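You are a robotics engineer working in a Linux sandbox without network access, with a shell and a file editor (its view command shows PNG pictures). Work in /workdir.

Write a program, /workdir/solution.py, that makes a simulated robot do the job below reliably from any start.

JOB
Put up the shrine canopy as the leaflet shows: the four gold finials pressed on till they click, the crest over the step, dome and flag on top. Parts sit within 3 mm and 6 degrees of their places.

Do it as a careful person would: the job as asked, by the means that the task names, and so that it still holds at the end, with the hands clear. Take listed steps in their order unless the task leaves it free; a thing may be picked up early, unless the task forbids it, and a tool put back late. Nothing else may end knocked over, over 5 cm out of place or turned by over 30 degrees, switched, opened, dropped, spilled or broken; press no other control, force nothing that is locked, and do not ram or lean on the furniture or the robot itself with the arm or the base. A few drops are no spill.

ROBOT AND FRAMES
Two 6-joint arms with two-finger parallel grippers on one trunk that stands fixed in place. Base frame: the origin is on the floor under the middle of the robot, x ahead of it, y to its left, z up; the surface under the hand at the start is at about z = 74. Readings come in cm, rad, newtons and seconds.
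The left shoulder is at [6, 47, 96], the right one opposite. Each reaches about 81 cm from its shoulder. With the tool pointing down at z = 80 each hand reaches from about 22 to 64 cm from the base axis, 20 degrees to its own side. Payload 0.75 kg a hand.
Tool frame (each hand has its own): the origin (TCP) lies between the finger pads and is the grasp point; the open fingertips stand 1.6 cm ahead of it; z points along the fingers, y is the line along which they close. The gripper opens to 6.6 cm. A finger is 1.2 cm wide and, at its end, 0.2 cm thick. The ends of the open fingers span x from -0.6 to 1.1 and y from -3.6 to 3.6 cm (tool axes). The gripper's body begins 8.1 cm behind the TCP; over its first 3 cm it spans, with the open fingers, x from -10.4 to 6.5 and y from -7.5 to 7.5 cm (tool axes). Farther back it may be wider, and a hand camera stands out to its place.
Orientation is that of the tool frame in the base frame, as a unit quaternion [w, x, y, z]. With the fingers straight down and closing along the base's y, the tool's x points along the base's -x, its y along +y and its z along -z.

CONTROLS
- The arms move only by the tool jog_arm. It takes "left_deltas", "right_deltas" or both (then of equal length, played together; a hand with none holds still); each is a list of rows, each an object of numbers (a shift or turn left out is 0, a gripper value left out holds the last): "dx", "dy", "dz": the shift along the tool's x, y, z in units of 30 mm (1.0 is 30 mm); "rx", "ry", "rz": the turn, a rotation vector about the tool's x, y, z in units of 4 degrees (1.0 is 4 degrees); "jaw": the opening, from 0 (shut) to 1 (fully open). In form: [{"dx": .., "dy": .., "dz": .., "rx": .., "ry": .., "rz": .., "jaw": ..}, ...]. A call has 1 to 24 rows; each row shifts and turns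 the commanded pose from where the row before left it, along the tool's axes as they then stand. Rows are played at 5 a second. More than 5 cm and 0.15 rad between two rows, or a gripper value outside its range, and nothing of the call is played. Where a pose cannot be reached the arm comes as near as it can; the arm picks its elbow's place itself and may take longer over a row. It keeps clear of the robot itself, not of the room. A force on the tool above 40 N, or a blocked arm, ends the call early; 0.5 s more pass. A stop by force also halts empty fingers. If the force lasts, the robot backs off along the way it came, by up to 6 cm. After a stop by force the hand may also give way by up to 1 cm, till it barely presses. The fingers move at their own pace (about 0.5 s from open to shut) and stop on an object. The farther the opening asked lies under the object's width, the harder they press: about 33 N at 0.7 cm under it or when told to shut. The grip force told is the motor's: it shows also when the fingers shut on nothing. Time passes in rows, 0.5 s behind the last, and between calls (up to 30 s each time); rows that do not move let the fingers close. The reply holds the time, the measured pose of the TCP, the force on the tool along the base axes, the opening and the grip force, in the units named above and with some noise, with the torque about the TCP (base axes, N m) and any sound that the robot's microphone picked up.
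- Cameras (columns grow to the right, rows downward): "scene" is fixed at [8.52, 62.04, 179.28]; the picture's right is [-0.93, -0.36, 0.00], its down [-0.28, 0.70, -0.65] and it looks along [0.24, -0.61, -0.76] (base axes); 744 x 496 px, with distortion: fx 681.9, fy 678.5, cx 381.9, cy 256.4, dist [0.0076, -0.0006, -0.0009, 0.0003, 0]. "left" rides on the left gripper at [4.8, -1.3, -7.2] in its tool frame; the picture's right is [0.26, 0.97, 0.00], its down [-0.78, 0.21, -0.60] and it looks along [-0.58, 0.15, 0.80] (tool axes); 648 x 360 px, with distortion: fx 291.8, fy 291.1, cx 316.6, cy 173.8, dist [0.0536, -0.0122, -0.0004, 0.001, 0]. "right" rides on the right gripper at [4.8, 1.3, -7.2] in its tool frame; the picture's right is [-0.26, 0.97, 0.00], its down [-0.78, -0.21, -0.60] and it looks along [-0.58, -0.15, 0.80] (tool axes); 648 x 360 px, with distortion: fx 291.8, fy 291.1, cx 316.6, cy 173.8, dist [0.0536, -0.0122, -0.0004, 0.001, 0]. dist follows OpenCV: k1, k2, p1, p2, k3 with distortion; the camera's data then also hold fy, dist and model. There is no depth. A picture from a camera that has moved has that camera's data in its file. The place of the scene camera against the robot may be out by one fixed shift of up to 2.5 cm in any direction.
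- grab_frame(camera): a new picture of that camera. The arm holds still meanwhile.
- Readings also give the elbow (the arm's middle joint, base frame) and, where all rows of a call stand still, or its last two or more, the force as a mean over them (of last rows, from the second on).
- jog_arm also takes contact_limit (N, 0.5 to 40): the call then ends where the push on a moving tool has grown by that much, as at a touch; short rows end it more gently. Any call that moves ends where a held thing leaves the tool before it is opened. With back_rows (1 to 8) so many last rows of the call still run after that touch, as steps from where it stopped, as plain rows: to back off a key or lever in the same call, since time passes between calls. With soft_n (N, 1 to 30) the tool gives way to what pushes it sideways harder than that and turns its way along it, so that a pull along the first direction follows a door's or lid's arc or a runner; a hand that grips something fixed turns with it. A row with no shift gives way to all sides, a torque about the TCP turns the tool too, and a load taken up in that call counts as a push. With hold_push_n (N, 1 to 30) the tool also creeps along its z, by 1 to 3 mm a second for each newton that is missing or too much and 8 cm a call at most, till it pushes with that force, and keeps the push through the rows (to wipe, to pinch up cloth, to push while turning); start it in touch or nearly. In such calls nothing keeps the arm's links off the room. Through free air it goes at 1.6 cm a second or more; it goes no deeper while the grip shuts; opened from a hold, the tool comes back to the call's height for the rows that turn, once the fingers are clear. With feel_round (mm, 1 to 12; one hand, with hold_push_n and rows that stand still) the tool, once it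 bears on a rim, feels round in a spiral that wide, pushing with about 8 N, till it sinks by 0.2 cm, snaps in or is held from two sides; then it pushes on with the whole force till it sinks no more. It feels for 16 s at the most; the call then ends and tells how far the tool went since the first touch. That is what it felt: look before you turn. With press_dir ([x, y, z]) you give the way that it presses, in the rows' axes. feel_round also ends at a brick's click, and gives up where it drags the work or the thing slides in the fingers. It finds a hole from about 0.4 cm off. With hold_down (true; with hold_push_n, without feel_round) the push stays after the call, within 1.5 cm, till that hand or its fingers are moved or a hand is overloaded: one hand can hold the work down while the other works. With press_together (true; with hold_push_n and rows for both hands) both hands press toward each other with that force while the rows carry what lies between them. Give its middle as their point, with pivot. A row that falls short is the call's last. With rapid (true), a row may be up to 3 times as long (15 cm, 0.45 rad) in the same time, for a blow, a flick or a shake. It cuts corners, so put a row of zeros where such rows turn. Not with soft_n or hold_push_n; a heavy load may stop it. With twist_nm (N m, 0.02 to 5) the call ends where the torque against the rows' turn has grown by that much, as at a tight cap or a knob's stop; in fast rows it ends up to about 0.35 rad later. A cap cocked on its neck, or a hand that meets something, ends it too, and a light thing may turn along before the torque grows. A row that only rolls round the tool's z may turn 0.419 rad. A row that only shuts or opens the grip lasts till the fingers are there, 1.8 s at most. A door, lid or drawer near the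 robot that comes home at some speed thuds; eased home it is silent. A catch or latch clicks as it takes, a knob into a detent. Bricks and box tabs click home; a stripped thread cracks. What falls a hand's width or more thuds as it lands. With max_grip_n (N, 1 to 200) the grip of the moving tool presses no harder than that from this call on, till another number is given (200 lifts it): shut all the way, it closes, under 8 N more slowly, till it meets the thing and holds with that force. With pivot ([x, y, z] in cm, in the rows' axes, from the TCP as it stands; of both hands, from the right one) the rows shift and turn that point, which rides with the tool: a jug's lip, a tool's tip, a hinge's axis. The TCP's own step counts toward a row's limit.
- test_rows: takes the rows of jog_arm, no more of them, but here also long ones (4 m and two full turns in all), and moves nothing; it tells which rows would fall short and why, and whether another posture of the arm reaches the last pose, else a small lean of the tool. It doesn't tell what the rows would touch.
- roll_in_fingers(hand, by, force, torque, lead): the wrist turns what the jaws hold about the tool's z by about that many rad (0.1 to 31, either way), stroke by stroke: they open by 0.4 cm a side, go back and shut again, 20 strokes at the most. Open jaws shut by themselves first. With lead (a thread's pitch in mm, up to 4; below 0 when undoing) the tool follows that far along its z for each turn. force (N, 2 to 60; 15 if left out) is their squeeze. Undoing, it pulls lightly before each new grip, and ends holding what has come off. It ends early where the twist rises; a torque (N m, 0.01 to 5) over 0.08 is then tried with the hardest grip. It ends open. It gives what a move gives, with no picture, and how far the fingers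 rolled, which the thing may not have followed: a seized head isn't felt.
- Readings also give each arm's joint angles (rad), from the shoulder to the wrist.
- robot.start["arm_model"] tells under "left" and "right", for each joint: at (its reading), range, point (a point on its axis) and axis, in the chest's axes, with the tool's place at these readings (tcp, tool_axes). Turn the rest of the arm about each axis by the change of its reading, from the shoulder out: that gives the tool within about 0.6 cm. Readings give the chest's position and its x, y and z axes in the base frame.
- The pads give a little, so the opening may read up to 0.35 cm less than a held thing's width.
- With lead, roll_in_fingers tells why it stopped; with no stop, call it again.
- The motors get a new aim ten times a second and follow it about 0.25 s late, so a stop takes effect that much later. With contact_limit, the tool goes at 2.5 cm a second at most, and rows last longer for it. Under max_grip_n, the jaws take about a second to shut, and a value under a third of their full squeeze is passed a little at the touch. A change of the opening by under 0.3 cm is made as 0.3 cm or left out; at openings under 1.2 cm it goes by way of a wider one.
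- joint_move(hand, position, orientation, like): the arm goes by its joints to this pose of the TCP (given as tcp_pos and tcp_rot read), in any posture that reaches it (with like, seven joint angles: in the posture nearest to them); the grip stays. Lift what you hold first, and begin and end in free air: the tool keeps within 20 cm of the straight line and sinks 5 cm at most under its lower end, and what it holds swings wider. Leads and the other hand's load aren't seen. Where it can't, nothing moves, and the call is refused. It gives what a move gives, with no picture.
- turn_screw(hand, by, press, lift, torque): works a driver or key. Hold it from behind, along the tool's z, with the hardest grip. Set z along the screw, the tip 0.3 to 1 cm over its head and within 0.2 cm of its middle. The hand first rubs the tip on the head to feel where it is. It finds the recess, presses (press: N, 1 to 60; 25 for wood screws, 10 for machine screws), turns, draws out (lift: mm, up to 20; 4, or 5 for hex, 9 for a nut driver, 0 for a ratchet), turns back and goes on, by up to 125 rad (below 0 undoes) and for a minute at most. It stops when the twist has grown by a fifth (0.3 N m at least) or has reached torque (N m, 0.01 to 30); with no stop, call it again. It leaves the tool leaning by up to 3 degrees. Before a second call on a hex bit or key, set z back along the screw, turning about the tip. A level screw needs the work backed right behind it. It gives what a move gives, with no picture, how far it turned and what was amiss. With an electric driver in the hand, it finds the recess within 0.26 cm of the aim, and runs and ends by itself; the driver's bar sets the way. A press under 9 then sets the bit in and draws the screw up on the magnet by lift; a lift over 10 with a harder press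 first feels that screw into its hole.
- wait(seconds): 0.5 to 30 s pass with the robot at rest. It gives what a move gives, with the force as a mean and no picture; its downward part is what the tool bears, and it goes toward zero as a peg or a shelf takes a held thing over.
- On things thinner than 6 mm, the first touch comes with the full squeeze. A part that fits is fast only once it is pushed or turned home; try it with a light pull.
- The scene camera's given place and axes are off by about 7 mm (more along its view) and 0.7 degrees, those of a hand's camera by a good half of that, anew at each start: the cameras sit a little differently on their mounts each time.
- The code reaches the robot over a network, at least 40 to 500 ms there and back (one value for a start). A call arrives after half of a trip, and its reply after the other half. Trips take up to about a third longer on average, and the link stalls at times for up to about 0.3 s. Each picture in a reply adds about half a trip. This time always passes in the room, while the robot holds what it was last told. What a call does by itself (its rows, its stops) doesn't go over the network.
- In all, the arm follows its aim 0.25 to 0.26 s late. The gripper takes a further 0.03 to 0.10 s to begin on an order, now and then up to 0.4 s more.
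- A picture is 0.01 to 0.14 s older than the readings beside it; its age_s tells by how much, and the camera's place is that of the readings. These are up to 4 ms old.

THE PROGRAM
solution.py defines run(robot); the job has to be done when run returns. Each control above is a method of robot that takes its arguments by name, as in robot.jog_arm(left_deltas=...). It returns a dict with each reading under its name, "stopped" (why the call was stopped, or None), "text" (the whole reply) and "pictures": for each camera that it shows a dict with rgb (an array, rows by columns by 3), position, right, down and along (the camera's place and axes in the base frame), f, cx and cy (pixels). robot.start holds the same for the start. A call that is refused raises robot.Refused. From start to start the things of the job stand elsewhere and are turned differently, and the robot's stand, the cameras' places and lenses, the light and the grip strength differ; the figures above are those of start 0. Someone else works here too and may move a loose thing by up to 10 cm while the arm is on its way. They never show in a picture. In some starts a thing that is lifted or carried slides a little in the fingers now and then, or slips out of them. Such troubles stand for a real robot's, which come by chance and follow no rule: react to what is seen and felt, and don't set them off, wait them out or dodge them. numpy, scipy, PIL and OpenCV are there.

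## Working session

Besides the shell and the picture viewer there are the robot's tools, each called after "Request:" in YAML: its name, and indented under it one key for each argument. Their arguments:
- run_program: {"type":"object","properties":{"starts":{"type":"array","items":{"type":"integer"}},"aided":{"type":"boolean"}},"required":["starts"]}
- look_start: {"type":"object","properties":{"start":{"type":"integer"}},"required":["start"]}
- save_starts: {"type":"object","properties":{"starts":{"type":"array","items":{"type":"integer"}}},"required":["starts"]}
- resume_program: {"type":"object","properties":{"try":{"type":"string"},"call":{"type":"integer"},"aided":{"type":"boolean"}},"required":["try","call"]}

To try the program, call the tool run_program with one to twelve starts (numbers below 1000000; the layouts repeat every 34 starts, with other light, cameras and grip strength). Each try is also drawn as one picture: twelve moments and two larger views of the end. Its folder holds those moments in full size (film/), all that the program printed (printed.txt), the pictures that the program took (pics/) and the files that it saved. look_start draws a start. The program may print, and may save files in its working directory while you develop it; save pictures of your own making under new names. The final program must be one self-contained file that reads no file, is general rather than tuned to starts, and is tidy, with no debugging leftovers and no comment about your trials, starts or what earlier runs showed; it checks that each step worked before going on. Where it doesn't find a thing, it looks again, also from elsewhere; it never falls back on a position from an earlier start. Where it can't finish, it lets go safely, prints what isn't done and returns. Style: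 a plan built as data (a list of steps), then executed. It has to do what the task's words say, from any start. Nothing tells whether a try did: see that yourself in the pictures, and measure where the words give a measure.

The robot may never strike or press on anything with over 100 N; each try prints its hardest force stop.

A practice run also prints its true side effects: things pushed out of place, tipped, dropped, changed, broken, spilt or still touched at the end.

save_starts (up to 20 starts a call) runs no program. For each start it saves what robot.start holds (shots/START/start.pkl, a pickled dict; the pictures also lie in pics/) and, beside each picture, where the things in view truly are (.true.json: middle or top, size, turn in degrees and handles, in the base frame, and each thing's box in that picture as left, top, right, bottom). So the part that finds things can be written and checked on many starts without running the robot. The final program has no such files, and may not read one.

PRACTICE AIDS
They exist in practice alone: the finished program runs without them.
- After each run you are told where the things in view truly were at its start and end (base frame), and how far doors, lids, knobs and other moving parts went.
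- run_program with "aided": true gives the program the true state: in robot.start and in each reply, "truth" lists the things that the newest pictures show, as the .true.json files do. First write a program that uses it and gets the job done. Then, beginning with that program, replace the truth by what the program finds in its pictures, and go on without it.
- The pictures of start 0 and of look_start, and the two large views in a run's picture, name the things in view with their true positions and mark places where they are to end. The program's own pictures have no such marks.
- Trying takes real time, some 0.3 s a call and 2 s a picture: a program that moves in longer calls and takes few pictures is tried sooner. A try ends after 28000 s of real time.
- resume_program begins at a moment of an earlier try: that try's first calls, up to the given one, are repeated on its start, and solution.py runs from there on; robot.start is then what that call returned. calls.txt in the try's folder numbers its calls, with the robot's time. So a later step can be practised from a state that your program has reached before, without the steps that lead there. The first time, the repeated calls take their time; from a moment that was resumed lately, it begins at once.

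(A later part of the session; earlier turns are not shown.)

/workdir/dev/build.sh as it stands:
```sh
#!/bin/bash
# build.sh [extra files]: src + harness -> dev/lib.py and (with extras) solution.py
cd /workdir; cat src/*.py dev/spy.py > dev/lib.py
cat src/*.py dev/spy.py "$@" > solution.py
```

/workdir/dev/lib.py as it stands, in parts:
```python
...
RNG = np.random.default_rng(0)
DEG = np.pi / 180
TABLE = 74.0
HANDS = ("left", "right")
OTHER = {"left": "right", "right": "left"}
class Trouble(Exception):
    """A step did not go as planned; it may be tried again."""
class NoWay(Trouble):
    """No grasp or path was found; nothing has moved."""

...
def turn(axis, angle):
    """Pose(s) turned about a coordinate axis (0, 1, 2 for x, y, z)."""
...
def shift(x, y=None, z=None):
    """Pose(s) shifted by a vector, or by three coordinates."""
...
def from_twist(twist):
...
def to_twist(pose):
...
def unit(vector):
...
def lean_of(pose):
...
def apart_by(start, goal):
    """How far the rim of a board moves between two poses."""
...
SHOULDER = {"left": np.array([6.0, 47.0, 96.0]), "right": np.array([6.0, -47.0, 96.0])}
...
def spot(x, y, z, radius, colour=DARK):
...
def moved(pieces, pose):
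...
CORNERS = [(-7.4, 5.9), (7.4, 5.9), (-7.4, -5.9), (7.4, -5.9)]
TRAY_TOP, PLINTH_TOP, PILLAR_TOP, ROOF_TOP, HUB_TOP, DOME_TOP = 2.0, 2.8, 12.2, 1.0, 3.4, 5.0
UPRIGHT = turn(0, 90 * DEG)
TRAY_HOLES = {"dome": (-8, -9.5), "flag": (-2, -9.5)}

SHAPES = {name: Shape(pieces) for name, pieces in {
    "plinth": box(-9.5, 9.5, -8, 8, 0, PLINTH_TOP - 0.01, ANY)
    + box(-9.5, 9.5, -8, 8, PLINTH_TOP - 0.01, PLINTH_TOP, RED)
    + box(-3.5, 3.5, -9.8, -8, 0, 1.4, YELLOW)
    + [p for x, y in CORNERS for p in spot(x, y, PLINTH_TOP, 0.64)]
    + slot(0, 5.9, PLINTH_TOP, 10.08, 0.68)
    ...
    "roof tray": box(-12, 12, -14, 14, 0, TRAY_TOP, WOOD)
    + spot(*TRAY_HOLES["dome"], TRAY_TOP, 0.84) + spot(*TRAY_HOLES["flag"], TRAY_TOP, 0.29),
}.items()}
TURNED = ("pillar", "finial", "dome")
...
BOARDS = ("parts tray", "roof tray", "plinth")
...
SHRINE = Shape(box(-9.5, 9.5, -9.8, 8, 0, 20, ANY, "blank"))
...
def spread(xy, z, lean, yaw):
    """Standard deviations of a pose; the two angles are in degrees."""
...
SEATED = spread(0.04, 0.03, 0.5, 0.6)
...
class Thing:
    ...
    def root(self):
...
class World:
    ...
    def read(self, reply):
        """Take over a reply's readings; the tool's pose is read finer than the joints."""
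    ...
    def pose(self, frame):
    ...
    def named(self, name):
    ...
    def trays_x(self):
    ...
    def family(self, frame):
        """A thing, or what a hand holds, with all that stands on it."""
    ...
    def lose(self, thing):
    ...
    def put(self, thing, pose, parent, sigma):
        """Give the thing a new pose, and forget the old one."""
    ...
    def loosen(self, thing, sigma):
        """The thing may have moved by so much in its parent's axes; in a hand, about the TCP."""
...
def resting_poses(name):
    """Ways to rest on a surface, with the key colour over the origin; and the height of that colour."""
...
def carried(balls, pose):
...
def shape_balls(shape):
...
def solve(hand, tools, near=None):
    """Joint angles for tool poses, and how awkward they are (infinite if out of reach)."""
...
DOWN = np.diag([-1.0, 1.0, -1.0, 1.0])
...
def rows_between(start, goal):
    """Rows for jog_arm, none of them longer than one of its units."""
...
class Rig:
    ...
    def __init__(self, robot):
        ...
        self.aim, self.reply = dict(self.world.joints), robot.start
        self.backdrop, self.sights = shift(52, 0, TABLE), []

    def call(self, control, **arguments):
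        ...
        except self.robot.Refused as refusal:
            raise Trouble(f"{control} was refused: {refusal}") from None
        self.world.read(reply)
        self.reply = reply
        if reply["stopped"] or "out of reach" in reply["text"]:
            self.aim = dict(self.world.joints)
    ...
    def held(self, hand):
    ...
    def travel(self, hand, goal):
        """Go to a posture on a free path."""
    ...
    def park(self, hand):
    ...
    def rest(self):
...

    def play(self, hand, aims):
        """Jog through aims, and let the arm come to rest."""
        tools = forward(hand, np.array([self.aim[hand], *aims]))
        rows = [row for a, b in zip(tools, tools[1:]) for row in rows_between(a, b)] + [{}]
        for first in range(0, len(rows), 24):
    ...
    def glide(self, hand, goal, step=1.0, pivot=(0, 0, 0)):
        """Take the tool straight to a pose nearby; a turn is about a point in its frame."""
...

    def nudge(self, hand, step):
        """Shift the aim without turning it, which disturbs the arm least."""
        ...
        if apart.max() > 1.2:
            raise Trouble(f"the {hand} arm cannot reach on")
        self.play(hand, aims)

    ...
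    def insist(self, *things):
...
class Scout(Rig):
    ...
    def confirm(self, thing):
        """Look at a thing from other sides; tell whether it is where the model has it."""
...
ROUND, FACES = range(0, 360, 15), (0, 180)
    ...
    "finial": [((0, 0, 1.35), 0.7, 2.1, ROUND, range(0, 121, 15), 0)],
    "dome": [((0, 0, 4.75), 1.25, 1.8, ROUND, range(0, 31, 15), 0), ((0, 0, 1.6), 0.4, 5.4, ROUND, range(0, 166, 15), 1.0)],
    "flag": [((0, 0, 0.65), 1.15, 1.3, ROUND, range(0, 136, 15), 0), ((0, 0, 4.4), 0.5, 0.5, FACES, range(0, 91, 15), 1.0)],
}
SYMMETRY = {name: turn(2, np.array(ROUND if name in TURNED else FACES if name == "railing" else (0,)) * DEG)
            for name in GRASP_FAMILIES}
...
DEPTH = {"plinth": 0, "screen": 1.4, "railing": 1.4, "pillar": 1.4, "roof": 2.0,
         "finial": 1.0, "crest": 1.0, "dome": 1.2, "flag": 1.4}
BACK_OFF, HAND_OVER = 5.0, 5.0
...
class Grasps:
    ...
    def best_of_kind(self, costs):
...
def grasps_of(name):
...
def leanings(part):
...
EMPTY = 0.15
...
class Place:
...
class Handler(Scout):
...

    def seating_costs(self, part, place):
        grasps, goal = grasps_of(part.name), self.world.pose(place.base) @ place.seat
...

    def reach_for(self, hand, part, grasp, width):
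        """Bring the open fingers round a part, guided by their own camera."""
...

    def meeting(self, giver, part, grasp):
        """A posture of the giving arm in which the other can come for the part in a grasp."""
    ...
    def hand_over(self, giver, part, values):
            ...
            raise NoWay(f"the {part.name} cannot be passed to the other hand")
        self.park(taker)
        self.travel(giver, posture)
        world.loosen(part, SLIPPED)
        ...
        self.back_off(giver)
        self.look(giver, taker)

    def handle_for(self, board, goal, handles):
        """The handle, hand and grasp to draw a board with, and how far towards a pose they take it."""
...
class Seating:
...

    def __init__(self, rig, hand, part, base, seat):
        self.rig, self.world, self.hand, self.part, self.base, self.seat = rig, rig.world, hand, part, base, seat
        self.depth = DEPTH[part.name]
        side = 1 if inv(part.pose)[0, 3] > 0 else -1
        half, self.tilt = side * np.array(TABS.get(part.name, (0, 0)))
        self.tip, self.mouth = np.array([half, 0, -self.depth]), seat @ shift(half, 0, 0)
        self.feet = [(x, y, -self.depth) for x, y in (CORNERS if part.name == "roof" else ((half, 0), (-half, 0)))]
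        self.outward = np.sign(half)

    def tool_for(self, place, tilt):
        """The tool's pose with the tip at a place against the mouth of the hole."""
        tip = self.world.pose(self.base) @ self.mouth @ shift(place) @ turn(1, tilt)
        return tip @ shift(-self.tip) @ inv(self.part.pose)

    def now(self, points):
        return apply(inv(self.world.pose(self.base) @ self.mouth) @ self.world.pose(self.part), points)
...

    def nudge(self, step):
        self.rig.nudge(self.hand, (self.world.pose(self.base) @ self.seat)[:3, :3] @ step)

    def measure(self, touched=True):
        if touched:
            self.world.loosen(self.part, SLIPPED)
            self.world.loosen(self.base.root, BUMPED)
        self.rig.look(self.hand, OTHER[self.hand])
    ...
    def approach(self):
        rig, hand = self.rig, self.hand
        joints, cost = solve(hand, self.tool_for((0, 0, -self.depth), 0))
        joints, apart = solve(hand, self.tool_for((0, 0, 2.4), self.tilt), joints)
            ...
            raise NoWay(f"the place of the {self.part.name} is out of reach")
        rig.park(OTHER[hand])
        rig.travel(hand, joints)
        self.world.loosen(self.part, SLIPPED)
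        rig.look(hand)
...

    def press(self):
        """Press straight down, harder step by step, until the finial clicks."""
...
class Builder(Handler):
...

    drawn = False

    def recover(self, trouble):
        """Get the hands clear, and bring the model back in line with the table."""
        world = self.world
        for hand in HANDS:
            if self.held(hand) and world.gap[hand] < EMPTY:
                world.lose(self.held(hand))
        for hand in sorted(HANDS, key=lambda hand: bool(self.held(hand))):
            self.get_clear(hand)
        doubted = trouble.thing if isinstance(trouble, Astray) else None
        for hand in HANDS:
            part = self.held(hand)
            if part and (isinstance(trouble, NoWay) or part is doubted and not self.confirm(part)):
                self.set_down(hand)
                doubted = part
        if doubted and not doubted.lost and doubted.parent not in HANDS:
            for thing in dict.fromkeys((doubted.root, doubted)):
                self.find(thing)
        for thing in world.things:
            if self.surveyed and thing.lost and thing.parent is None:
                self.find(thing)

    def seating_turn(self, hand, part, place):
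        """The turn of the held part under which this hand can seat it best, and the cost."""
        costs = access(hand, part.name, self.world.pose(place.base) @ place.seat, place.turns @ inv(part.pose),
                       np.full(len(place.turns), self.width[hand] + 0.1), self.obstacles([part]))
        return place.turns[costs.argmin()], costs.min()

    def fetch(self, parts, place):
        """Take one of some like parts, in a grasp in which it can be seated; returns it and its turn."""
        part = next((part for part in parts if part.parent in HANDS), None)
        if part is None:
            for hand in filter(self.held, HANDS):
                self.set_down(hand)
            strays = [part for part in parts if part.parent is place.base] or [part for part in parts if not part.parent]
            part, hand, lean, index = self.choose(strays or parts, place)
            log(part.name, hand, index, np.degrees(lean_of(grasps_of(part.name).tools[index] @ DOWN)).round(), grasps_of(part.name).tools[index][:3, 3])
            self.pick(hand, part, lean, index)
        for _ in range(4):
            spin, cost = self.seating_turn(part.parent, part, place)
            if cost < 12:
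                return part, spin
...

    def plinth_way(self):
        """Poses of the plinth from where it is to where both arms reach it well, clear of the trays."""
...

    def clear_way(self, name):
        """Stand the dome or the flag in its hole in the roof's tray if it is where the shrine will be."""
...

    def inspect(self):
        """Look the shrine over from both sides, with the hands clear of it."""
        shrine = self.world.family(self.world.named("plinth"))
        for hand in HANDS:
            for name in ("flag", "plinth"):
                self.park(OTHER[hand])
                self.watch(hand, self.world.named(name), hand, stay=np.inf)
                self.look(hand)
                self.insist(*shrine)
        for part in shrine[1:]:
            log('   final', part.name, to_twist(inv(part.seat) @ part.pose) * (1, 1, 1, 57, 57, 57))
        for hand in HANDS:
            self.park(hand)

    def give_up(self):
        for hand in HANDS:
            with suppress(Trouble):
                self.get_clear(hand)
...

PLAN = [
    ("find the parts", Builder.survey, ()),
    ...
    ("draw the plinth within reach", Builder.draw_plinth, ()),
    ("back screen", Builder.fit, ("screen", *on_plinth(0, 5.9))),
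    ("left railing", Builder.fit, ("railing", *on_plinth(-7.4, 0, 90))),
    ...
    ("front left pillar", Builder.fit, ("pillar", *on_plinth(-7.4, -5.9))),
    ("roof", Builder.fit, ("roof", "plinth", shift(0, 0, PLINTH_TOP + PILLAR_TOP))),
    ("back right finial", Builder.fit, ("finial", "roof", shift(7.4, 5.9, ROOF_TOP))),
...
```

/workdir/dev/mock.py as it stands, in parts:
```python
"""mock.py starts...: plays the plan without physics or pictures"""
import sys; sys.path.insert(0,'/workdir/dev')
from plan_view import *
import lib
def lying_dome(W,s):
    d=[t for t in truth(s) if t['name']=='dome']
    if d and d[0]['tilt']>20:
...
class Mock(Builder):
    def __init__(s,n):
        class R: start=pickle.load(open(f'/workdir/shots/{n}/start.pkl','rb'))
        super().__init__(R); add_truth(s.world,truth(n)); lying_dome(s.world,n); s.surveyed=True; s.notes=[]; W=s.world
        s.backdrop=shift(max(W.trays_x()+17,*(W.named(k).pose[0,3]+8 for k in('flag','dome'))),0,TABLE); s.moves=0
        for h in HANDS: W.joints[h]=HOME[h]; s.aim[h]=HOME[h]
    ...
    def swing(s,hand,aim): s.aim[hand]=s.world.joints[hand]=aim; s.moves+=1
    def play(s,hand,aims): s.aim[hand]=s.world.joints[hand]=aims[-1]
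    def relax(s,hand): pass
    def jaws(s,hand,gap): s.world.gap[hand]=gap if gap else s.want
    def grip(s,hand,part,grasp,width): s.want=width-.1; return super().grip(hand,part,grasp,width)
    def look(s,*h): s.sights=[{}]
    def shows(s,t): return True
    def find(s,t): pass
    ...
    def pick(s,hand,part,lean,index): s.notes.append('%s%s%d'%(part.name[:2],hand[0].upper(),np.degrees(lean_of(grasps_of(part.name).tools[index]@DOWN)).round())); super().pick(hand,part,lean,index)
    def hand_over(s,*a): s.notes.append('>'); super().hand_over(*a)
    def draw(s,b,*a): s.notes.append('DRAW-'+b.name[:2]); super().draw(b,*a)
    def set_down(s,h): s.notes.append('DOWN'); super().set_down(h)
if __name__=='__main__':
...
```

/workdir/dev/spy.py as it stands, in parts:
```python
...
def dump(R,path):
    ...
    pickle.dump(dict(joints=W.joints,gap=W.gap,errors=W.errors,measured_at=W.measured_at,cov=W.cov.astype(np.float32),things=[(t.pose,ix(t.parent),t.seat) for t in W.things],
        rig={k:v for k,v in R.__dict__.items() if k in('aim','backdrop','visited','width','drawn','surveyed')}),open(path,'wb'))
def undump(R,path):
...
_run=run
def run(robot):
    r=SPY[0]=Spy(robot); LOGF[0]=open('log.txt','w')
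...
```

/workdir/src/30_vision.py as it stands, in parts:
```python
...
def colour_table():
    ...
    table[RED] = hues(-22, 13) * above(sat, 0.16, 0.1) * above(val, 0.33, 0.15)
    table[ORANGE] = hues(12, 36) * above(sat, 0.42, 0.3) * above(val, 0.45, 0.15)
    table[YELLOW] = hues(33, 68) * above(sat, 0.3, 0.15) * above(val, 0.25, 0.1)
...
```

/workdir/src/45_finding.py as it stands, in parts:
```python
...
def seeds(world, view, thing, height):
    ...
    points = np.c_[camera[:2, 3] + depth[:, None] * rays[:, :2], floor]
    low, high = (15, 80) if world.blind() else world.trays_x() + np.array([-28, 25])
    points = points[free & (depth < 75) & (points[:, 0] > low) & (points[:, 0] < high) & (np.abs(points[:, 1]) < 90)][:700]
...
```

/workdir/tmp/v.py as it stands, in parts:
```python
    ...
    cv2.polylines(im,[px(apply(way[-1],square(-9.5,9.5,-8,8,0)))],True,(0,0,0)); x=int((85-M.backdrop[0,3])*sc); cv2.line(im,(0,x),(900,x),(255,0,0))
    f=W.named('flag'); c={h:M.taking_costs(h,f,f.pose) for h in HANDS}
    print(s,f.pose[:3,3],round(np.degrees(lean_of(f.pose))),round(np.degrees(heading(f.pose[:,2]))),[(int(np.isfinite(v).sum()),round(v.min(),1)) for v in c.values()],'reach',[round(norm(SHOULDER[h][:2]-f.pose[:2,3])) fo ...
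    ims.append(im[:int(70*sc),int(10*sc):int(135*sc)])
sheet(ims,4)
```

```bash
cd /workdir && python3 - <<'E'
import re
def sub(path,a,b):
    s=open(path).read(); assert s.count(a)==1,(path,a,s.count(a)); open(path,'w').write(s.replace(a,b))
sub('src/30_vision.py',"hues(12, 36) * above(sat, 0.42, 0.3) * above(val, 0.45, 0.15)","hues(12, 41) * (0.55 * above(sat, 0.24, 0.1) + 0.45 * above(sat, 0.62, 0.12)) * above(val, 0.4, 0.15)")
sub('src/45_finding.py',"np.array([-28, 25])","np.array([-25, 25])")
E
cat > dev/ed.py <<'E'
def sub(path,a,b):
    path='/workdir/src/'+[f for f in __import__('os').listdir('/workdir/src') if f.startswith(path)][0]
    s=open(path).read(); assert s.count(a)==1,(path,a,s.count(a)); open(path,'w').write(s.replace(a,b))
def between(path,a,z,b):
    """replace from the start of text a up to (not including) text z"""
    path='/workdir/src/'+[f for f in __import__('os').listdir('/workdir/src') if f.startswith(path)][0]
    s=open(path).read(); assert s.count(a)==1,(path,a,s.count(a)); i=s.index(a); j=s.index(z,i+1) if z else len(s); open(path,'w').write(s[:i]+b+s[j:])
E
bash dev/build.sh; python3 tmp/f2.py 024_start0 "[24.1,-63.6,74.4]" 220 flag | sed 's/hsv.*)\]//'; python3 tmp/f2.py 024_start18 "[56.1,-9.7,74.4]" 90 flag | sed 's/hsv.*)\]//'
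```

```text
21 d41  0 [    0.     0. -1000.]
27 d48  0 [    0.     0. -1000.]
33 d36  0 [    0.     0. -1000.]
67 d49  27 [ 21.89 -61.69  74.63]
77 d33  55 [ 21.87 -61.79  75.12]
123 d32  0 [    0.     0. -1000.]
167 d41  59 [ 21.72 -61.94  74.79]
182 d36  0 [    0.     0. -1000.]
214 d22  70 [ 21.74 -61.96  74.31]
218 d15  69 [ 22.31 -61.92  74.71]
22 d37  31 [54.86 -9.43 73.97]
28 d36  0 [    0.     0. -1000.]
31 d45  27 [ 54.48 -10.6   74.32]
37 d42  0 [    0.     0. -1000.]
46 d40  0 [    0.     0. -1000.]
56 d47  0 [    0.     0. -1000.]
60 d36  0 [    0.     0. -1000.]
67 d17  86 [ 54.15 -10.19  74.39]
68 d17  80 [53.78 -9.96 74.34]
72 d26  28 [ 54.01 -10.35  74.82]
81 d30  0 [    0.     0. -1000.]
85 d27  0 [    0.     0. -1000.]
90 d28  0 [    0.     0. -1000.]
```

```bash
cd /workdir && python3 tmp/f1.py 024_start18 "[56.1,-9.7,74.4]" 90; python3 tmp/f2.py 024_start18 "[56.1,-9.7,74.4]" 90 flag | cut -c1-190 | sed 's/array//g'
```

```text
22 d37 hsv [30.38  0.49  0.81] [([35. , -8.2, 74. ]), ([56.7, -9.8, 74. ]), ([ 36.2, -34.9,  76. ]), ([ 49.9, -26.3,  79.5])] 31 [54.86 -9.43 73.97]
28 d36 hsv  [([ 49.9, -26.8,  79.5]), ([ 35.7, -34.8,  76. ]), ([ 51.1, -29.6,  77.2]), ([ 47.3, -28.3,  77.2])] 0 [    0.     0. -1000.]
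31 d45 hsv [28.46  0.55  0.85] [([ 56.6, -10.2,  74. ]), ([ 34.5, -24.6,  76. ]), ([36.5, 20.1, 74.9]), ([67.4, -6.2, 74. ])] 27 [ 54.48 -10.6   74.32]
37 d42 hsv [18.76  0.39  0.59] [([ 30.3, -16.6,  75.4]), ([30.1, 19.8, 74.7]), ([ 36.4, -15.6,  76. ]), ([34.6, 28.4, 76. ])] 0 [    0.     0. -1000.]
46 d40 hsv [29.55  0.48  0.86] [([ 56.5, -10.6,  74. ]), ([35.9,  4.6, 75.4]), ([ 50.3, -23.9,  77.2]), ([ 34.1, -20.8,  76. ])] 0 [    0.     0. -1000.]
56 d47 hsv  [([51. , 32.5, 76. ]), ([32.6, 43.3, 76. ]), ([46.9, 36.3, 76. ]), ([28.8, 43. , 76. ])] 0 [    0.     0. -1000.]
60 d36 hsv [36.29  0.43  0.94] [([34.2,  1. , 74. ]), ([ 34.7, -16.9,  76. ]), ([ 47.2, -24.9,  77.1]), ([ 35.4, -25.4,  76. ])] 0 [    0.     0. -1000.]
67 d17 hsv [24.2   0.58  0.91] [([ 56.2, -10.2,  74. ]), ([67.5, -4.3, 74. ]), ([ 52.8, -10. ,  74. ]), ([ 52.3, -14.7,  74. ])] 86 [ 54.15 -10.19  74.39]
68 d17 hsv [24.99  0.55  0.93] [([ 56.2, -10.2,  74. ]), ([67.5, -4.3, 74. ]), ([ 52.8, -10.1,  74. ]), ([ 52.4, -14.7,  74. ])] 80 [53.78 -9.96 74.34]
72 d26 hsv [27.32  0.65  0.81] [([ 56.4, -10.2,  74. ]), ([ 32.1, -14.8,  74. ]), ([ 36.4, -18.2,  76. ]), ([30. , 18.9, 74.5])] 28 [ 54.01 -10.35  74.82]
81 d30 hsv [12.03  0.27  0.19] [([ 48.4, -24.3,  77.1]), ([ 39.2, -24.6,  76. ]), ([ 36.2, -18.7,  76. ]), ([ 52.6, -25.1,  77.1])] 0 [    0.     0. -1000.]
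85 d27 hsv [25.46  0.48  0.24] [([ 39.5, -23.8,  76. ]), ([ 35.3, -18.6,  76. ]), ([ 41.1, -19.9,  76. ]), ([ 38.4, -16.5,  76. ])] 0 [    0.     0. -1000.]
90 d28 hsv [9.2  0.28 0.15] [([ 40.1, -23.8,  76. ]), ([ 35.3, -18.9,  76. ]), ([ 49.1, -23.6,  77.1]), ([ 37.9, -15.9,  74. ])] 0 [    0.     0. -1000.]
```

View /workdir/tmp/m1.png

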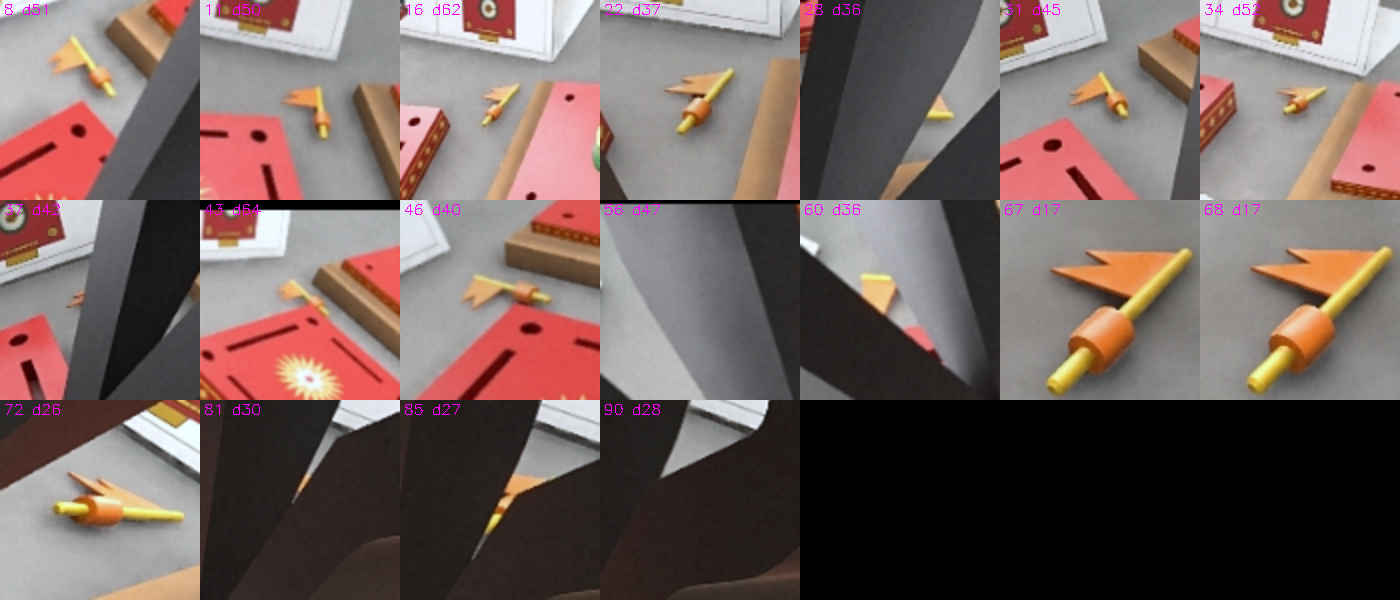

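```bash
cd /workdir && cat > tmp/e1.py <<'E'
import sys; sys.path.insert(0,'/workdir/dev')
from ed import *
# rig: sounds, refusals
sub('60','''        self.backdrop, self.sights = shift(52, 0, TABLE), []
''','''        self.backdrop, self.sights, self.snaps = shift(52, 0, TABLE), [], 0
''')
sub('60','''            raise Trouble(f"{control} was refused: {refusal}") from None
        self.world.read(reply)
        self.reply = reply
''','''            raise NoWay(f"{control} was refused: {refusal}") from None
        self.world.read(reply)
        self.reply = reply
        self.snaps += "snap" in str(reply.get("heard"))
''')
sub('60','''    def play(self, hand, aims):
        """Jog through aims, and let the arm come to rest."""
''','''    def play(self, hand, aims, pause=1):
        """Jog through aims, and let the arm come to rest."""
''')
sub('60','for row in rows_between(a, b)] + [{}]','for row in rows_between(a, b)] + [{}] * pause')
sub('60','def nudge(self, hand, step):','def nudge(self, hand, step, pause=1):')
sub('60','''cannot reach on")
        self.play(hand, aims)''','''cannot reach on")
        self.play(hand, aims, pause)''')
sub('00','"""No grasp or path was found; nothing has moved."""','"""No grasp or path was found."""')

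between('80','    def seating_costs(','    def reach_for(','''    def routes(self, part, place):
        """For each hand and grasp, what it costs to get from there to a place, with two hand-overs at most."""
        grasps, goal = grasps_of(part.name), self.world.pose(place.base) @ place.seat
        turns = place.turns if len(place.turns) > len(SYMMETRY[part.name]) else place.turns[:1]
        direct = {hand: grasps.costs + grasps.best_of_kind(
            np.min([self.taking_costs(hand, part, goal @ spin) for spin in turns], 0)) for hand in HANDS}
        return with_hand_over(part.name, with_hand_over(part.name, direct))

    def choose(self, parts, routes):
        """The least cost of taking one of some parts on a route, and the hand, part, leaning and grasp for it."""
        takes = []
        for part, hand in product(parts, HANDS):
            for lean, extra in leanings(part):
                costs = extra + self.taking_costs(hand, part, self.world.pose(part) @ lean) + routes[hand]
                takes.append((costs.min(), hand, part, lean, costs.argmin()))
        return min(takes, key=lambda take: take[0])

    def route_cost(self, part, pose, routes, shrine):
        """The least cost of taking a part from a pose on the table once the shrine stands."""
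        return min((self.taking_costs(hand, part, pose, [(SHRINE, shrine)]) + routes[hand]).min() for hand in HANDS)

''')
between('80','    def set_down(','    def meeting(','''    def set_down(self, hand, routes, way):
        """Lay a held part where it is off the plinth's way and, given routes, can be taken on one."""
        world, part = self.world, self.held(hand)
        rests = np.concatenate([turn(2, RNG.uniform(0, 7, 1500)) @ poses[0] for poses, _ in resting_poses(part.name)])
        left, right = (world.named(name).pose[1, 3] for name in BOARDS[:2])
        spots = RNG.uniform((-17, right - 25, 0), (12, left + 25, 0), (len(rests), 3)) + (world.trays_x(), 0, TABLE + 0.2)
        obstacles, poses = self.obstacles(world.family(part)), shift(spots) @ rests
        taken = Scene(obstacles + [(SHRINE, pose) for pose in way], hulls=True)
        poses = poses[taken.room(carried(shape_balls(part.shape), poses)) > 2.5]
        tools = poses @ inv(part.pose)
        costs = access(hand, part.name, np.eye(4), tools, np.full(len(tools), self.width[hand] + 0.1), obstacles)
        spots = np.nonzero(costs < costs.min(initial=np.inf) + 4)[0][:30]
        costs = [costs[k] + (self.route_cost(part, poses[k], routes, way[-1]) if routes else 0) for k in spots]
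        if not np.isfinite(costs).any():
            raise NoWay(f"there is no spot to lay the {part.name} on")
        tool = tools[spots[np.argmin(costs)]]
        self.park(OTHER[hand])
        self.travel(hand, solve(hand, shift(0, 0, 3) @ tool, solve(hand, tool)[0])[0])
        self.look(hand)
        self.glide(hand, tool)
        self.let_go(hand)
        world.put(part, world.pose(part), None, spread(0.7, 0.3, 8, 8))
        self.back_off(hand)
        self.find(part)

''')
between('80','    def hand_over(','        self.park(taker)\n','''    def hand_over(self, giver, part, routes, limit):
        """Pass a part to the other hand if a route from there costs less than a limit; tell whether it did."""
        world, grasps, taker = self.world, grasps_of(part.name), OTHER[giver]
        costs = HAND_OVER + routes[taker] + clash(part.name, inv(part.pose), self.width[giver] + 0.1)
        for index in np.argsort(costs)[:min(12, (costs < limit).sum())]:
            grasp, width = grasps.tools[index], grasps.widths[index]
            posture = self.meeting(giver, part, grasp)
            if posture is not None:
                break
        else:
            return False
''')
sub('80','''        self.look(giver, taker)
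''','''        self.look(giver, taker)
        return True
''')

between('85','    def __init__(','    def tool_for(','''    def __init__(self, rig, hand, part, base, seat):
        self.rig, self.world, self.hand, self.part, self.base, self.seat = rig, rig.world, hand, part, base, seat
        self.depth, self.snaps_before = DEPTH[part.name], rig.snaps
        toward_hand = 1 if inv(part.pose)[0, 3] > 0 else -1
        for side in (toward_hand, -toward_hand):
            half, self.tilt = side * np.array(TABS.get(part.name, (0, 0)))
            self.tip, self.mouth, self.outward = np.array([half, 0, -self.depth]), seat @ shift(half, 0, 0), np.sign(half)
            self.feet = [(x, y, -self.depth) for x, y in (CORNERS if part.name == "roof" else ((half, 0), (-half, 0)))]
            joints, _ = solve(hand, self.tool_for((0, 0, -self.depth), 0))
            self.above, apart = solve(hand, self.tool_for((0, 0, 2.0), self.tilt), joints)
            if apart < 1.5:
                return
        raise NoWay(f"the place of the {part.name} is out of reach")

''')
between('85','        joints, cost = solve(hand, self.tool_for((0, 0, -self.depth), 0))','        self.world.loosen(self.part, SLIPPED)\n        rig.look(hand)','''        rig.park(OTHER[hand])
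        rig.travel(hand, self.above)
''')
sub('85','''    def nudge(self, step):
        self.rig.nudge(self.hand, (self.world.pose(self.base) @ self.seat)[:3, :3] @ step)
''','''    def nudge(self, step, pause=1):
        self.rig.nudge(self.hand, (self.world.pose(self.base) @ self.seat)[:3, :3] @ step, pause)
''')
between('85','    def press(','    def run(','''    def snapped(self):
        return self.rig.snaps > self.snaps_before

    def push(self):
        """Push straight down, harder step by step, until a snap is heard or the force is high."""
        rig = self.rig
        with suppress(Trouble):
            for _ in range(20):
                force = rig.reply[f"{self.hand}_contact_force"]
                log('      press', tail(rig.reply), self.tip_now(), force, true_finial(rig, self.part))
                if self.snapped() or force[2] > 28 or norm(force) > 35 or self.still_to_go() < -0.5:
                    break
                self.nudge(self.tip_now() * (-1, -1, 0) - (0, 0, 0.45), pause=4)
        rig.relax(self.hand)

    def press(self):
        """Press a finial home. If it gives no snap, grip its knob and press again on its shoulder."""
        self.push()
        if not self.snapped():
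            self.rig.let_go(self.hand)
            self.part.pose = self.part.pose @ shift(0, 0, -1.9)
            self.glide((0, 0, 0.2 - self.depth), 0)
            self.rig.jaws(self.hand, 0)
            self.push()

''')

between('90','    def recover(','    def plinth_way(','''    def recover(self, trouble):
        """Get the hands clear, and bring the model back in line with the table."""
        world = self.world
        for hand in HANDS:
            if self.held(hand) and world.gap[hand] < EMPTY:
                world.lose(self.held(hand))
        for hand in sorted(HANDS, key=lambda hand: bool(self.held(hand))):
            self.get_clear(hand)
        doubted = trouble.thing if isinstance(trouble, Astray) else None
        if doubted and doubted.parent in HANDS:
            if not self.confirm(doubted):
                self.lay_aside(doubted.parent)
        elif doubted and not doubted.lost:
            for thing in dict.fromkeys((doubted.root, doubted)):
                self.find(thing)
        for thing in world.things:
            if self.surveyed and thing.lost and thing.parent is None:
                self.find(thing)

    def lay_aside(self, hand, routes=None):
        self.set_down(hand, routes, [self.world.named("plinth").pose] if self.drawn else self.plinth_way())

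    def free_hands(self):
        for hand in filter(self.held, HANDS):
            self.lay_aside(hand)

    def seating_turn(self, hand, part, place):
        """The turn of the held part under which this hand can seat it best, and the cost."""
        costs = access(hand, part.name, self.world.pose(place.base) @ place.seat, place.turns @ inv(part.pose),
                       np.full(len(place.turns), self.width[hand] + 0.1), self.obstacles([part]))
        return place.turns[costs.argmin()], costs.min()

    def take(self, parts, routes):
        """Pick up one of some like parts for a route or, if none allows that, bring one nearer."""
        self.free_hands()
        cost, hand, part, *grasp = self.choose(parts, routes)
        if cost > 14 and part.name in TABS and part.root.name == "parts tray" and not self.tray_drawn:
            return self.draw_tray(part)
        if np.isinf(cost):
            cost, hand, part, *grasp = self.choose(parts, dict.fromkeys(HANDS, grasps_of(part.name).costs))
        if np.isinf(cost):
            raise NoWay(f"no hand can take the {part.name}")
        log(part.name, hand, grasp[1], 'cost %.1f' % cost, np.degrees(lean_of(grasps_of(part.name).tools[grasp[1]] @ DOWN)).round(), grasps_of(part.name).tools[grasp[1]][:3, 3])
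        self.pick(hand, part, *grasp)

    def fetch(self, parts, place):
        """Get one of some like parts into a hand that can seat it; returns it and its turn."""
        routes = self.routes(parts[0], place)
        for _ in range(8):
            part = next((part for part in parts if part.parent in HANDS), None)
            if part is None:
                strays = [part for part in parts if part.parent is place.base] or [part for part in parts if not part.parent]
                self.take(strays or parts, routes)
                continue
            spin, cost = self.seating_turn(part.parent, part, place)
            if cost < 8 or not self.hand_over(part.parent, part, routes, cost):
                if np.isfinite(cost):
                    return part, spin
                self.lay_aside(part.parent, routes)
        raise NoWay(f"found no grasp in which the {parts[0].name} can be seated")

    def sits(self, part, seat):
        off = inv(seat) @ part.pose
        return norm(off[:3, 3]) < 0.28 and (lean_of(off) if part.name in TURNED else norm(to_twist(off)[3:])) < 5 * DEG

    def bring(self, parts, place):
        """Seat one of some like parts at a place, and see that it sits there."""
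        part, spin = self.fetch(parts, place)
        hand, seat = part.parent, place.seat @ spin
        seating = Seating(self, hand, part, place.base, seat)
        seating.run()
        seat = place.seat if part.name in TURNED else seat
        self.world.put(part, seat, place.base, spread(0.1, 0.3, 2, 4 if part.name == "flag" else 1))
        self.let_go(hand)
        self.back_off(hand)
        self.look(hand, OTHER[hand])
        log('   seated', to_twist(inv(seat) @ part.pose) * (1, 1, 1, 57, 57, 57), seen(self, part), true_finial(self, part))
        if seating.snapped():
            self.world.put(part, seat, place.base, SEATED)
        elif not self.shows(part) or not self.sits(part, seat):
            self.find(part)
        if part.parent is not place.base or not self.sits(part, seat):
            raise Trouble(f"the {part.name} does not sit in its place")
        return part

    def fit(self, name, base, seat):
        parts = [thing for thing in self.world.things if thing.name == name]
        if not any(part.seat is seat for part in parts):
            place = Place(self.world.named(base), seat, SYMMETRY[name])
            self.bring([part for part in parts if part.seat is None], place).seat = seat

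''')
sub('90','    drawn = False\n','    drawn = tray_drawn = False\n')
between('90','    def clear_way(','    def inspect(','''    def clear_way(self, name, height):
        """Move the dome or the flag if it is in the plinth's way or, after that, would end up behind the shrine."""
        world, thing = self.world, self.world.named(name)
        if any(other.seat is not None for other in world.things):
            return
        way = self.plinth_way()
        routes = self.routes(thing, Place(None, way[-1] @ shift(0, 0, height), SYMMETRY[name]))
        if thing.parent not in HANDS:
            swept = Scene([(SHAPES["plinth"], pose) for pose in way])
            if (self.route_cost(thing, world.pose(thing), routes, way[-1]) < 14 if self.drawn
                    else thing.parent or swept.room(carried(shape_balls(thing.shape), thing.pose)) > 2.5):
                return
        hole = Place(world.named("roof tray"), shift(*DOME_HOLE, TRAY_TOP), SYMMETRY[name])
        if name == "dome" and thing.parent is None and self.choose([thing], self.routes(thing, hole))[0] < 14:
            self.bring([thing], hole)
            return
        if thing.parent not in HANDS:
            self.take([thing], dict.fromkeys(HANDS, grasps_of(name).costs))
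        self.lay_aside(thing.parent, routes)

    def draw_plinth(self):
        plinth = self.world.named("plinth")
        goal = self.plinth_way()[-1]
        for _ in range(5):
            if apart_by(plinth.pose, goal) < (4.5 if self.drawn else 1.8):
                self.drawn = True
                return
            self.free_hands()
            self.draw(plinth, goal, [t for t in self.world.family(plinth) if t.name in ("plinth", "railing", "screen")])
        raise Trouble("the plinth does not come nearer")

    def draw_tray(self, part):
        """Draw a part's tray a little towards the left arm, by one of the railings in it."""
        tray, self.tray_drawn = part.root, True
        goal = shift(*3.9 * unit(SHOULDER["left"][:2] - self.world.pose(part)[:2, 3]), 0) @ tray.pose
        self.draw(tray, goal, [t for t in self.world.family(tray) if t.name == "railing"])

''')
between('90','    def inspect(','    def give_up(','''    def inspect(self):
        """Look the shrine over from both sides, and take the hands clear of it."""
        world = self.world
        for hand in HANDS:
            self.park(OTHER[hand])
            self.watch(hand, world.named("flag"), hand, stay=np.inf)
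            self.look(hand)
            self.insist(*map(world.named, ("roof", "crest", "dome", "flag")))
        for part in map(world.named, ("crest", "flag")):
            log('   final', part.name, to_twist(inv(part.seat) @ part.pose) * (1, 1, 1, 57, 57, 57))
            if not self.sits(part, part.seat):
                part.seat = None
                raise Trouble(f"the {part.name} has shifted")
        for hand in HANDS:
            self.park(hand)

''')
sub('90','''                    self.set_down(hand)
                self.park(hand)''','''                    self.lay_aside(hand)
                self.park(hand)''')
sub('20','TRAY_HOLES = {"dome": (-8, -9.5), "flag": (-2, -9.5)}','DOME_HOLE = (-8, -9.5)')
sub('20','spot(*TRAY_HOLES["dome"], TRAY_TOP, 0.84) + spot(*TRAY_HOLES["flag"], TRAY_TOP, 0.29)','spot(*DOME_HOLE, TRAY_TOP, 0.84) + spot(-2, -9.5, TRAY_TOP, 0.29)')
between('95','PLAN = [','    ("back screen"','''ROOF_SEAT = PLINTH_TOP + PILLAR_TOP
CLEAR_WAY = [
    ("get the flag out of the way", Builder.clear_way, ("flag", ROOF_SEAT + HUB_TOP + DOME_TOP)),
    ("get the dome out of the way", Builder.clear_way, ("dome", ROOF_SEAT + HUB_TOP)),
]
PLAN = [
    ("find the parts", Builder.survey, ()),
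    *CLEAR_WAY,
    ("draw the plinth within reach", Builder.draw_plinth, ()),
    *CLEAR_WAY,
''')
sub('95','shift(0, 0, PLINTH_TOP + PILLAR_TOP)','shift(0, 0, ROOF_SEAT)')
sub('70','''"dome": [((0, 0, 4.75), 1.25, 1.8, ROUND, range(0, 31, 15), 0), ((0, 0, 1.6), 0.4, 5.4, ROUND, range(0, 166, 15), 1.0)],''',
'''"dome": [((0, 0, 4.75), 1.25, 1.8, ROUND, range(0, 31, 15), 0), ((0, 0, 1.6), 0.4, 5.4, ROUND, range(0, 166, 15), 6.0),
             ((0, 0, -0.65), 1.2, 1.6, ROUND, range(105, 181, 15), 0)],''')
sub('70','''((0, 0, 4.4), 0.5, 0.5, FACES, range(0, 91, 15), 1.0)],''','''((0, 0, 4.4), 0.5, 0.5, FACES, range(0, 91, 15), 1.0),
             ((0, 0, -0.8), 1.15, 0.5, ROUND, range(90, 166, 15), 1.5)],''')
E
python3 tmp/e1.py && sed -i "s/'drawn','surveyed'/'drawn','surveyed','tray_drawn'/" dev/spy.py && python3 - <<'E'
s=open('/workdir/dev/mock.py').read()
s=s.replace("def play(s,hand,aims):","def play(s,hand,aims,pause=1):")
s=s.replace("    def grip(s,hand,part,grasp,width): s.want=width-.1; return super().grip(hand,part,grasp,width)",
"    def grip(s,hand,part,grasp,width):\n        s.want=width-.1; n=s.rng.normal(size=6)*(.1,0,.1,0,1.5*DEG,0)*NOISE; return from_twist(n)@super().grip(hand,part,grasp,width)\n    snaps=property(lambda s:s.rng.random()+s.moves,lambda s,v:None)")
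s=s.replace("def hand_over(s,*a): s.notes.append('>'); super().hand_over(*a)","def hand_over(s,*a):\n        r=super().hand_over(*a); s.notes.append('>' if r else 'x'); return r")
s=s.replace("def set_down(s,h): s.notes.append('DOWN'); super().set_down(h)","def set_down(s,*a): s.notes.append('DOWN'); super().set_down(*a)")
s=s.replace("import lib\n","import lib\nNOISE=float(os.environ.get('NOISE',1))\n")
s=s.replace("    def __init__(s,n):\n","    def __init__(s,n):\n        s.rng=np.random.default_rng(n); var,n=divmod(n,100)\n")
s=s.replace("        s.backdrop=shift(","        f=W.named('flag')\n        if var%2 and lean_of(f.pose)>1: c=shift(1.35,0,2.05); f.pose=f.pose@c@turn(2,np.pi)@inv(c)\n        s.backdrop=shift(")
open('/workdir/dev/mock.py','w').write(s)
E
bash dev/build.sh; export FAST=1 OMP_NUM_THREADS=1; (python3 dev/mock.py 2 3 4 5 7 8 10 12 > tmp/a.txt 2>&1 &  python3 dev/mock.py 13 15 118 20 21 22 24 32 > tmp/b.txt 2>&1; wait); cat tmp/a.txt tmp/b.txt | cut -c1-420
```

```text
2 cpu 19 103 flR90 DOWN DRAW-pl scL30 raL30 raL16 > piL45 piL15 piL30 piL15 roR15 fiL45 fiL30 fiL15 fiL0 crR15 doR120 > flR105 > OK
3 cpu 10 94 flR90 DOWN DRAW-pl scL60 raL30 raR16 piR45 piL45 piR60 piL30 roR0 fiR30 fiR30 fiL45 fiL30 crR0 doR0 flR105 > OK
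4 cpu 2 7 doR0 DRAW-pl [get the flag out of the way: no hand can take the flag] [Not done: get the flag out of the way, get the dome out of t]
5 cpu 7 90 doR0 DRAW-pl scL30 raL30 raR16 piR45 piL15 piL30 piL15 roR0 fiL45 fiL45 fiL15 fiL15 crR0 doR0 flR105 > OK
7 cpu 10 9 doR0 DRAW-pl flR90 DOWN [get the flag out of the way: there is no spot to lay the fla] DOWN DOWN DOWN DOWN DOWN DOWN DOWN [Not done: get the flag out of the way, get the dome out of t]
8 cpu 8 107 flR90 DOWN doR0 DRAW-pl scL30 raL30 raL8 > > > piL45 piL15 piL30 piL15 roR15 fiL45 fiL30 fiL15 fiL0 crR0 doR15 flR105 > OK
10 cpu 8 104 flR75 DOWN DRAW-pl DRAW-pa scL45 raL30 raL30 > piL45 piL30 piL30 piL0 roR30 fiL45 fiL30 fiL30 fiL0 crR15 doR30 flR105 > OK
12 cpu 6 7 doR0 DRAW-pl DRAW-pa [back screen: no hand can take the screen] [Not done: back screen, left railing, right railing, back rig]
13 cpu 17 93 flR90 DOWN DRAW-pl scL30 raL30 raR16 piR45 piL15 piL45 piL15 roR0 fiR30 fiL45 fiL15 fiL0 crR0 doR0 flR105 > OK
15 cpu 9 98 flR90 DOWN doR15 DRAW-pl scL30 raL30 raL16 > piL45 piL15 piL30 piL15 roR15 fiL45 fiL30 fiL15 fiL0 crR0 doR15 flR105 > OK
118 cpu 2 0 [get the flag out of the way: no hand can take the flag] [Not done: get the flag out of the way, get the dome out of t]
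20 cpu 2 2 DRAW-pl [get the flag out of the way: no hand can take the flag] [Not done: get the flag out of the way, get the dome out of t]
21 cpu 2 4 DRAW-pl [get the flag out of the way: no hand can take the flag] [Not done: get the flag out of the way, get the dome out of t]
22 cpu 2 4 DRAW-pl [get the flag out of the way: no hand can take the flag] [Not done: get the flag out of the way, get the dome out of t]
24 cpu 8 105 doR0 DRAW-pl scL30 raL30 raL8 > > > piR45 piL15 piL45 piL15 roR0 fiL45 fiL45 fiL15 fiL15 crR0 doR0 flR105 > OK
32 cpu 10 116 doR0 DRAW-pl scL45 raL30 raL8 > > > piL75 piL30 piL45 piL30 roR0 fiL0 x DOWN fiR45 fiL45 fiL30 fiL15 crR0 doR0 flR90 > OK
```

```bash
cd /workdir && export FAST=1 OMP_NUM_THREADS=1; python3 tmp/v.py 4 118 20 21 22 7 12 30
```

```text
4 [ 69.29 -17.05  74.69] 96 -8 [(0, np.float64(inf)), (0, np.float64(inf))] reach [90, 70]
118 [54.3  -8.05 74.69] 96 -9 [(0, np.float64(inf)), (0, np.float64(inf))] reach [73, 62]
20 [ 67.03 -18.12  74.69] 96 105 [(0, np.float64(inf)), (0, np.float64(inf))] reach [89, 68]
21 [ 60.11 -10.62  74.69] 96 -65 [(0, np.float64(inf)), (0, np.float64(inf))] reach [79, 65]
22 [ 32.85 -24.54  74.69] 96 -139 [(0, np.float64(inf)), (0, np.float64(inf))] reach [76, 35]
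7 [ 37.08 -59.37  74.69] 96 -130 [(0, np.float64(inf)), (5, np.float64(1.0))] reach [111, 33]
12 [ 36.37 -51.69  74.69] 96 -58 [(0, np.float64(inf)), (26, np.float64(0.4))] reach [103, 31]
30 [ 31.55 -38.07  74.69] 96 118 [(0, np.float64(inf)), (0, np.float64(inf))] reach [89, 27]
```

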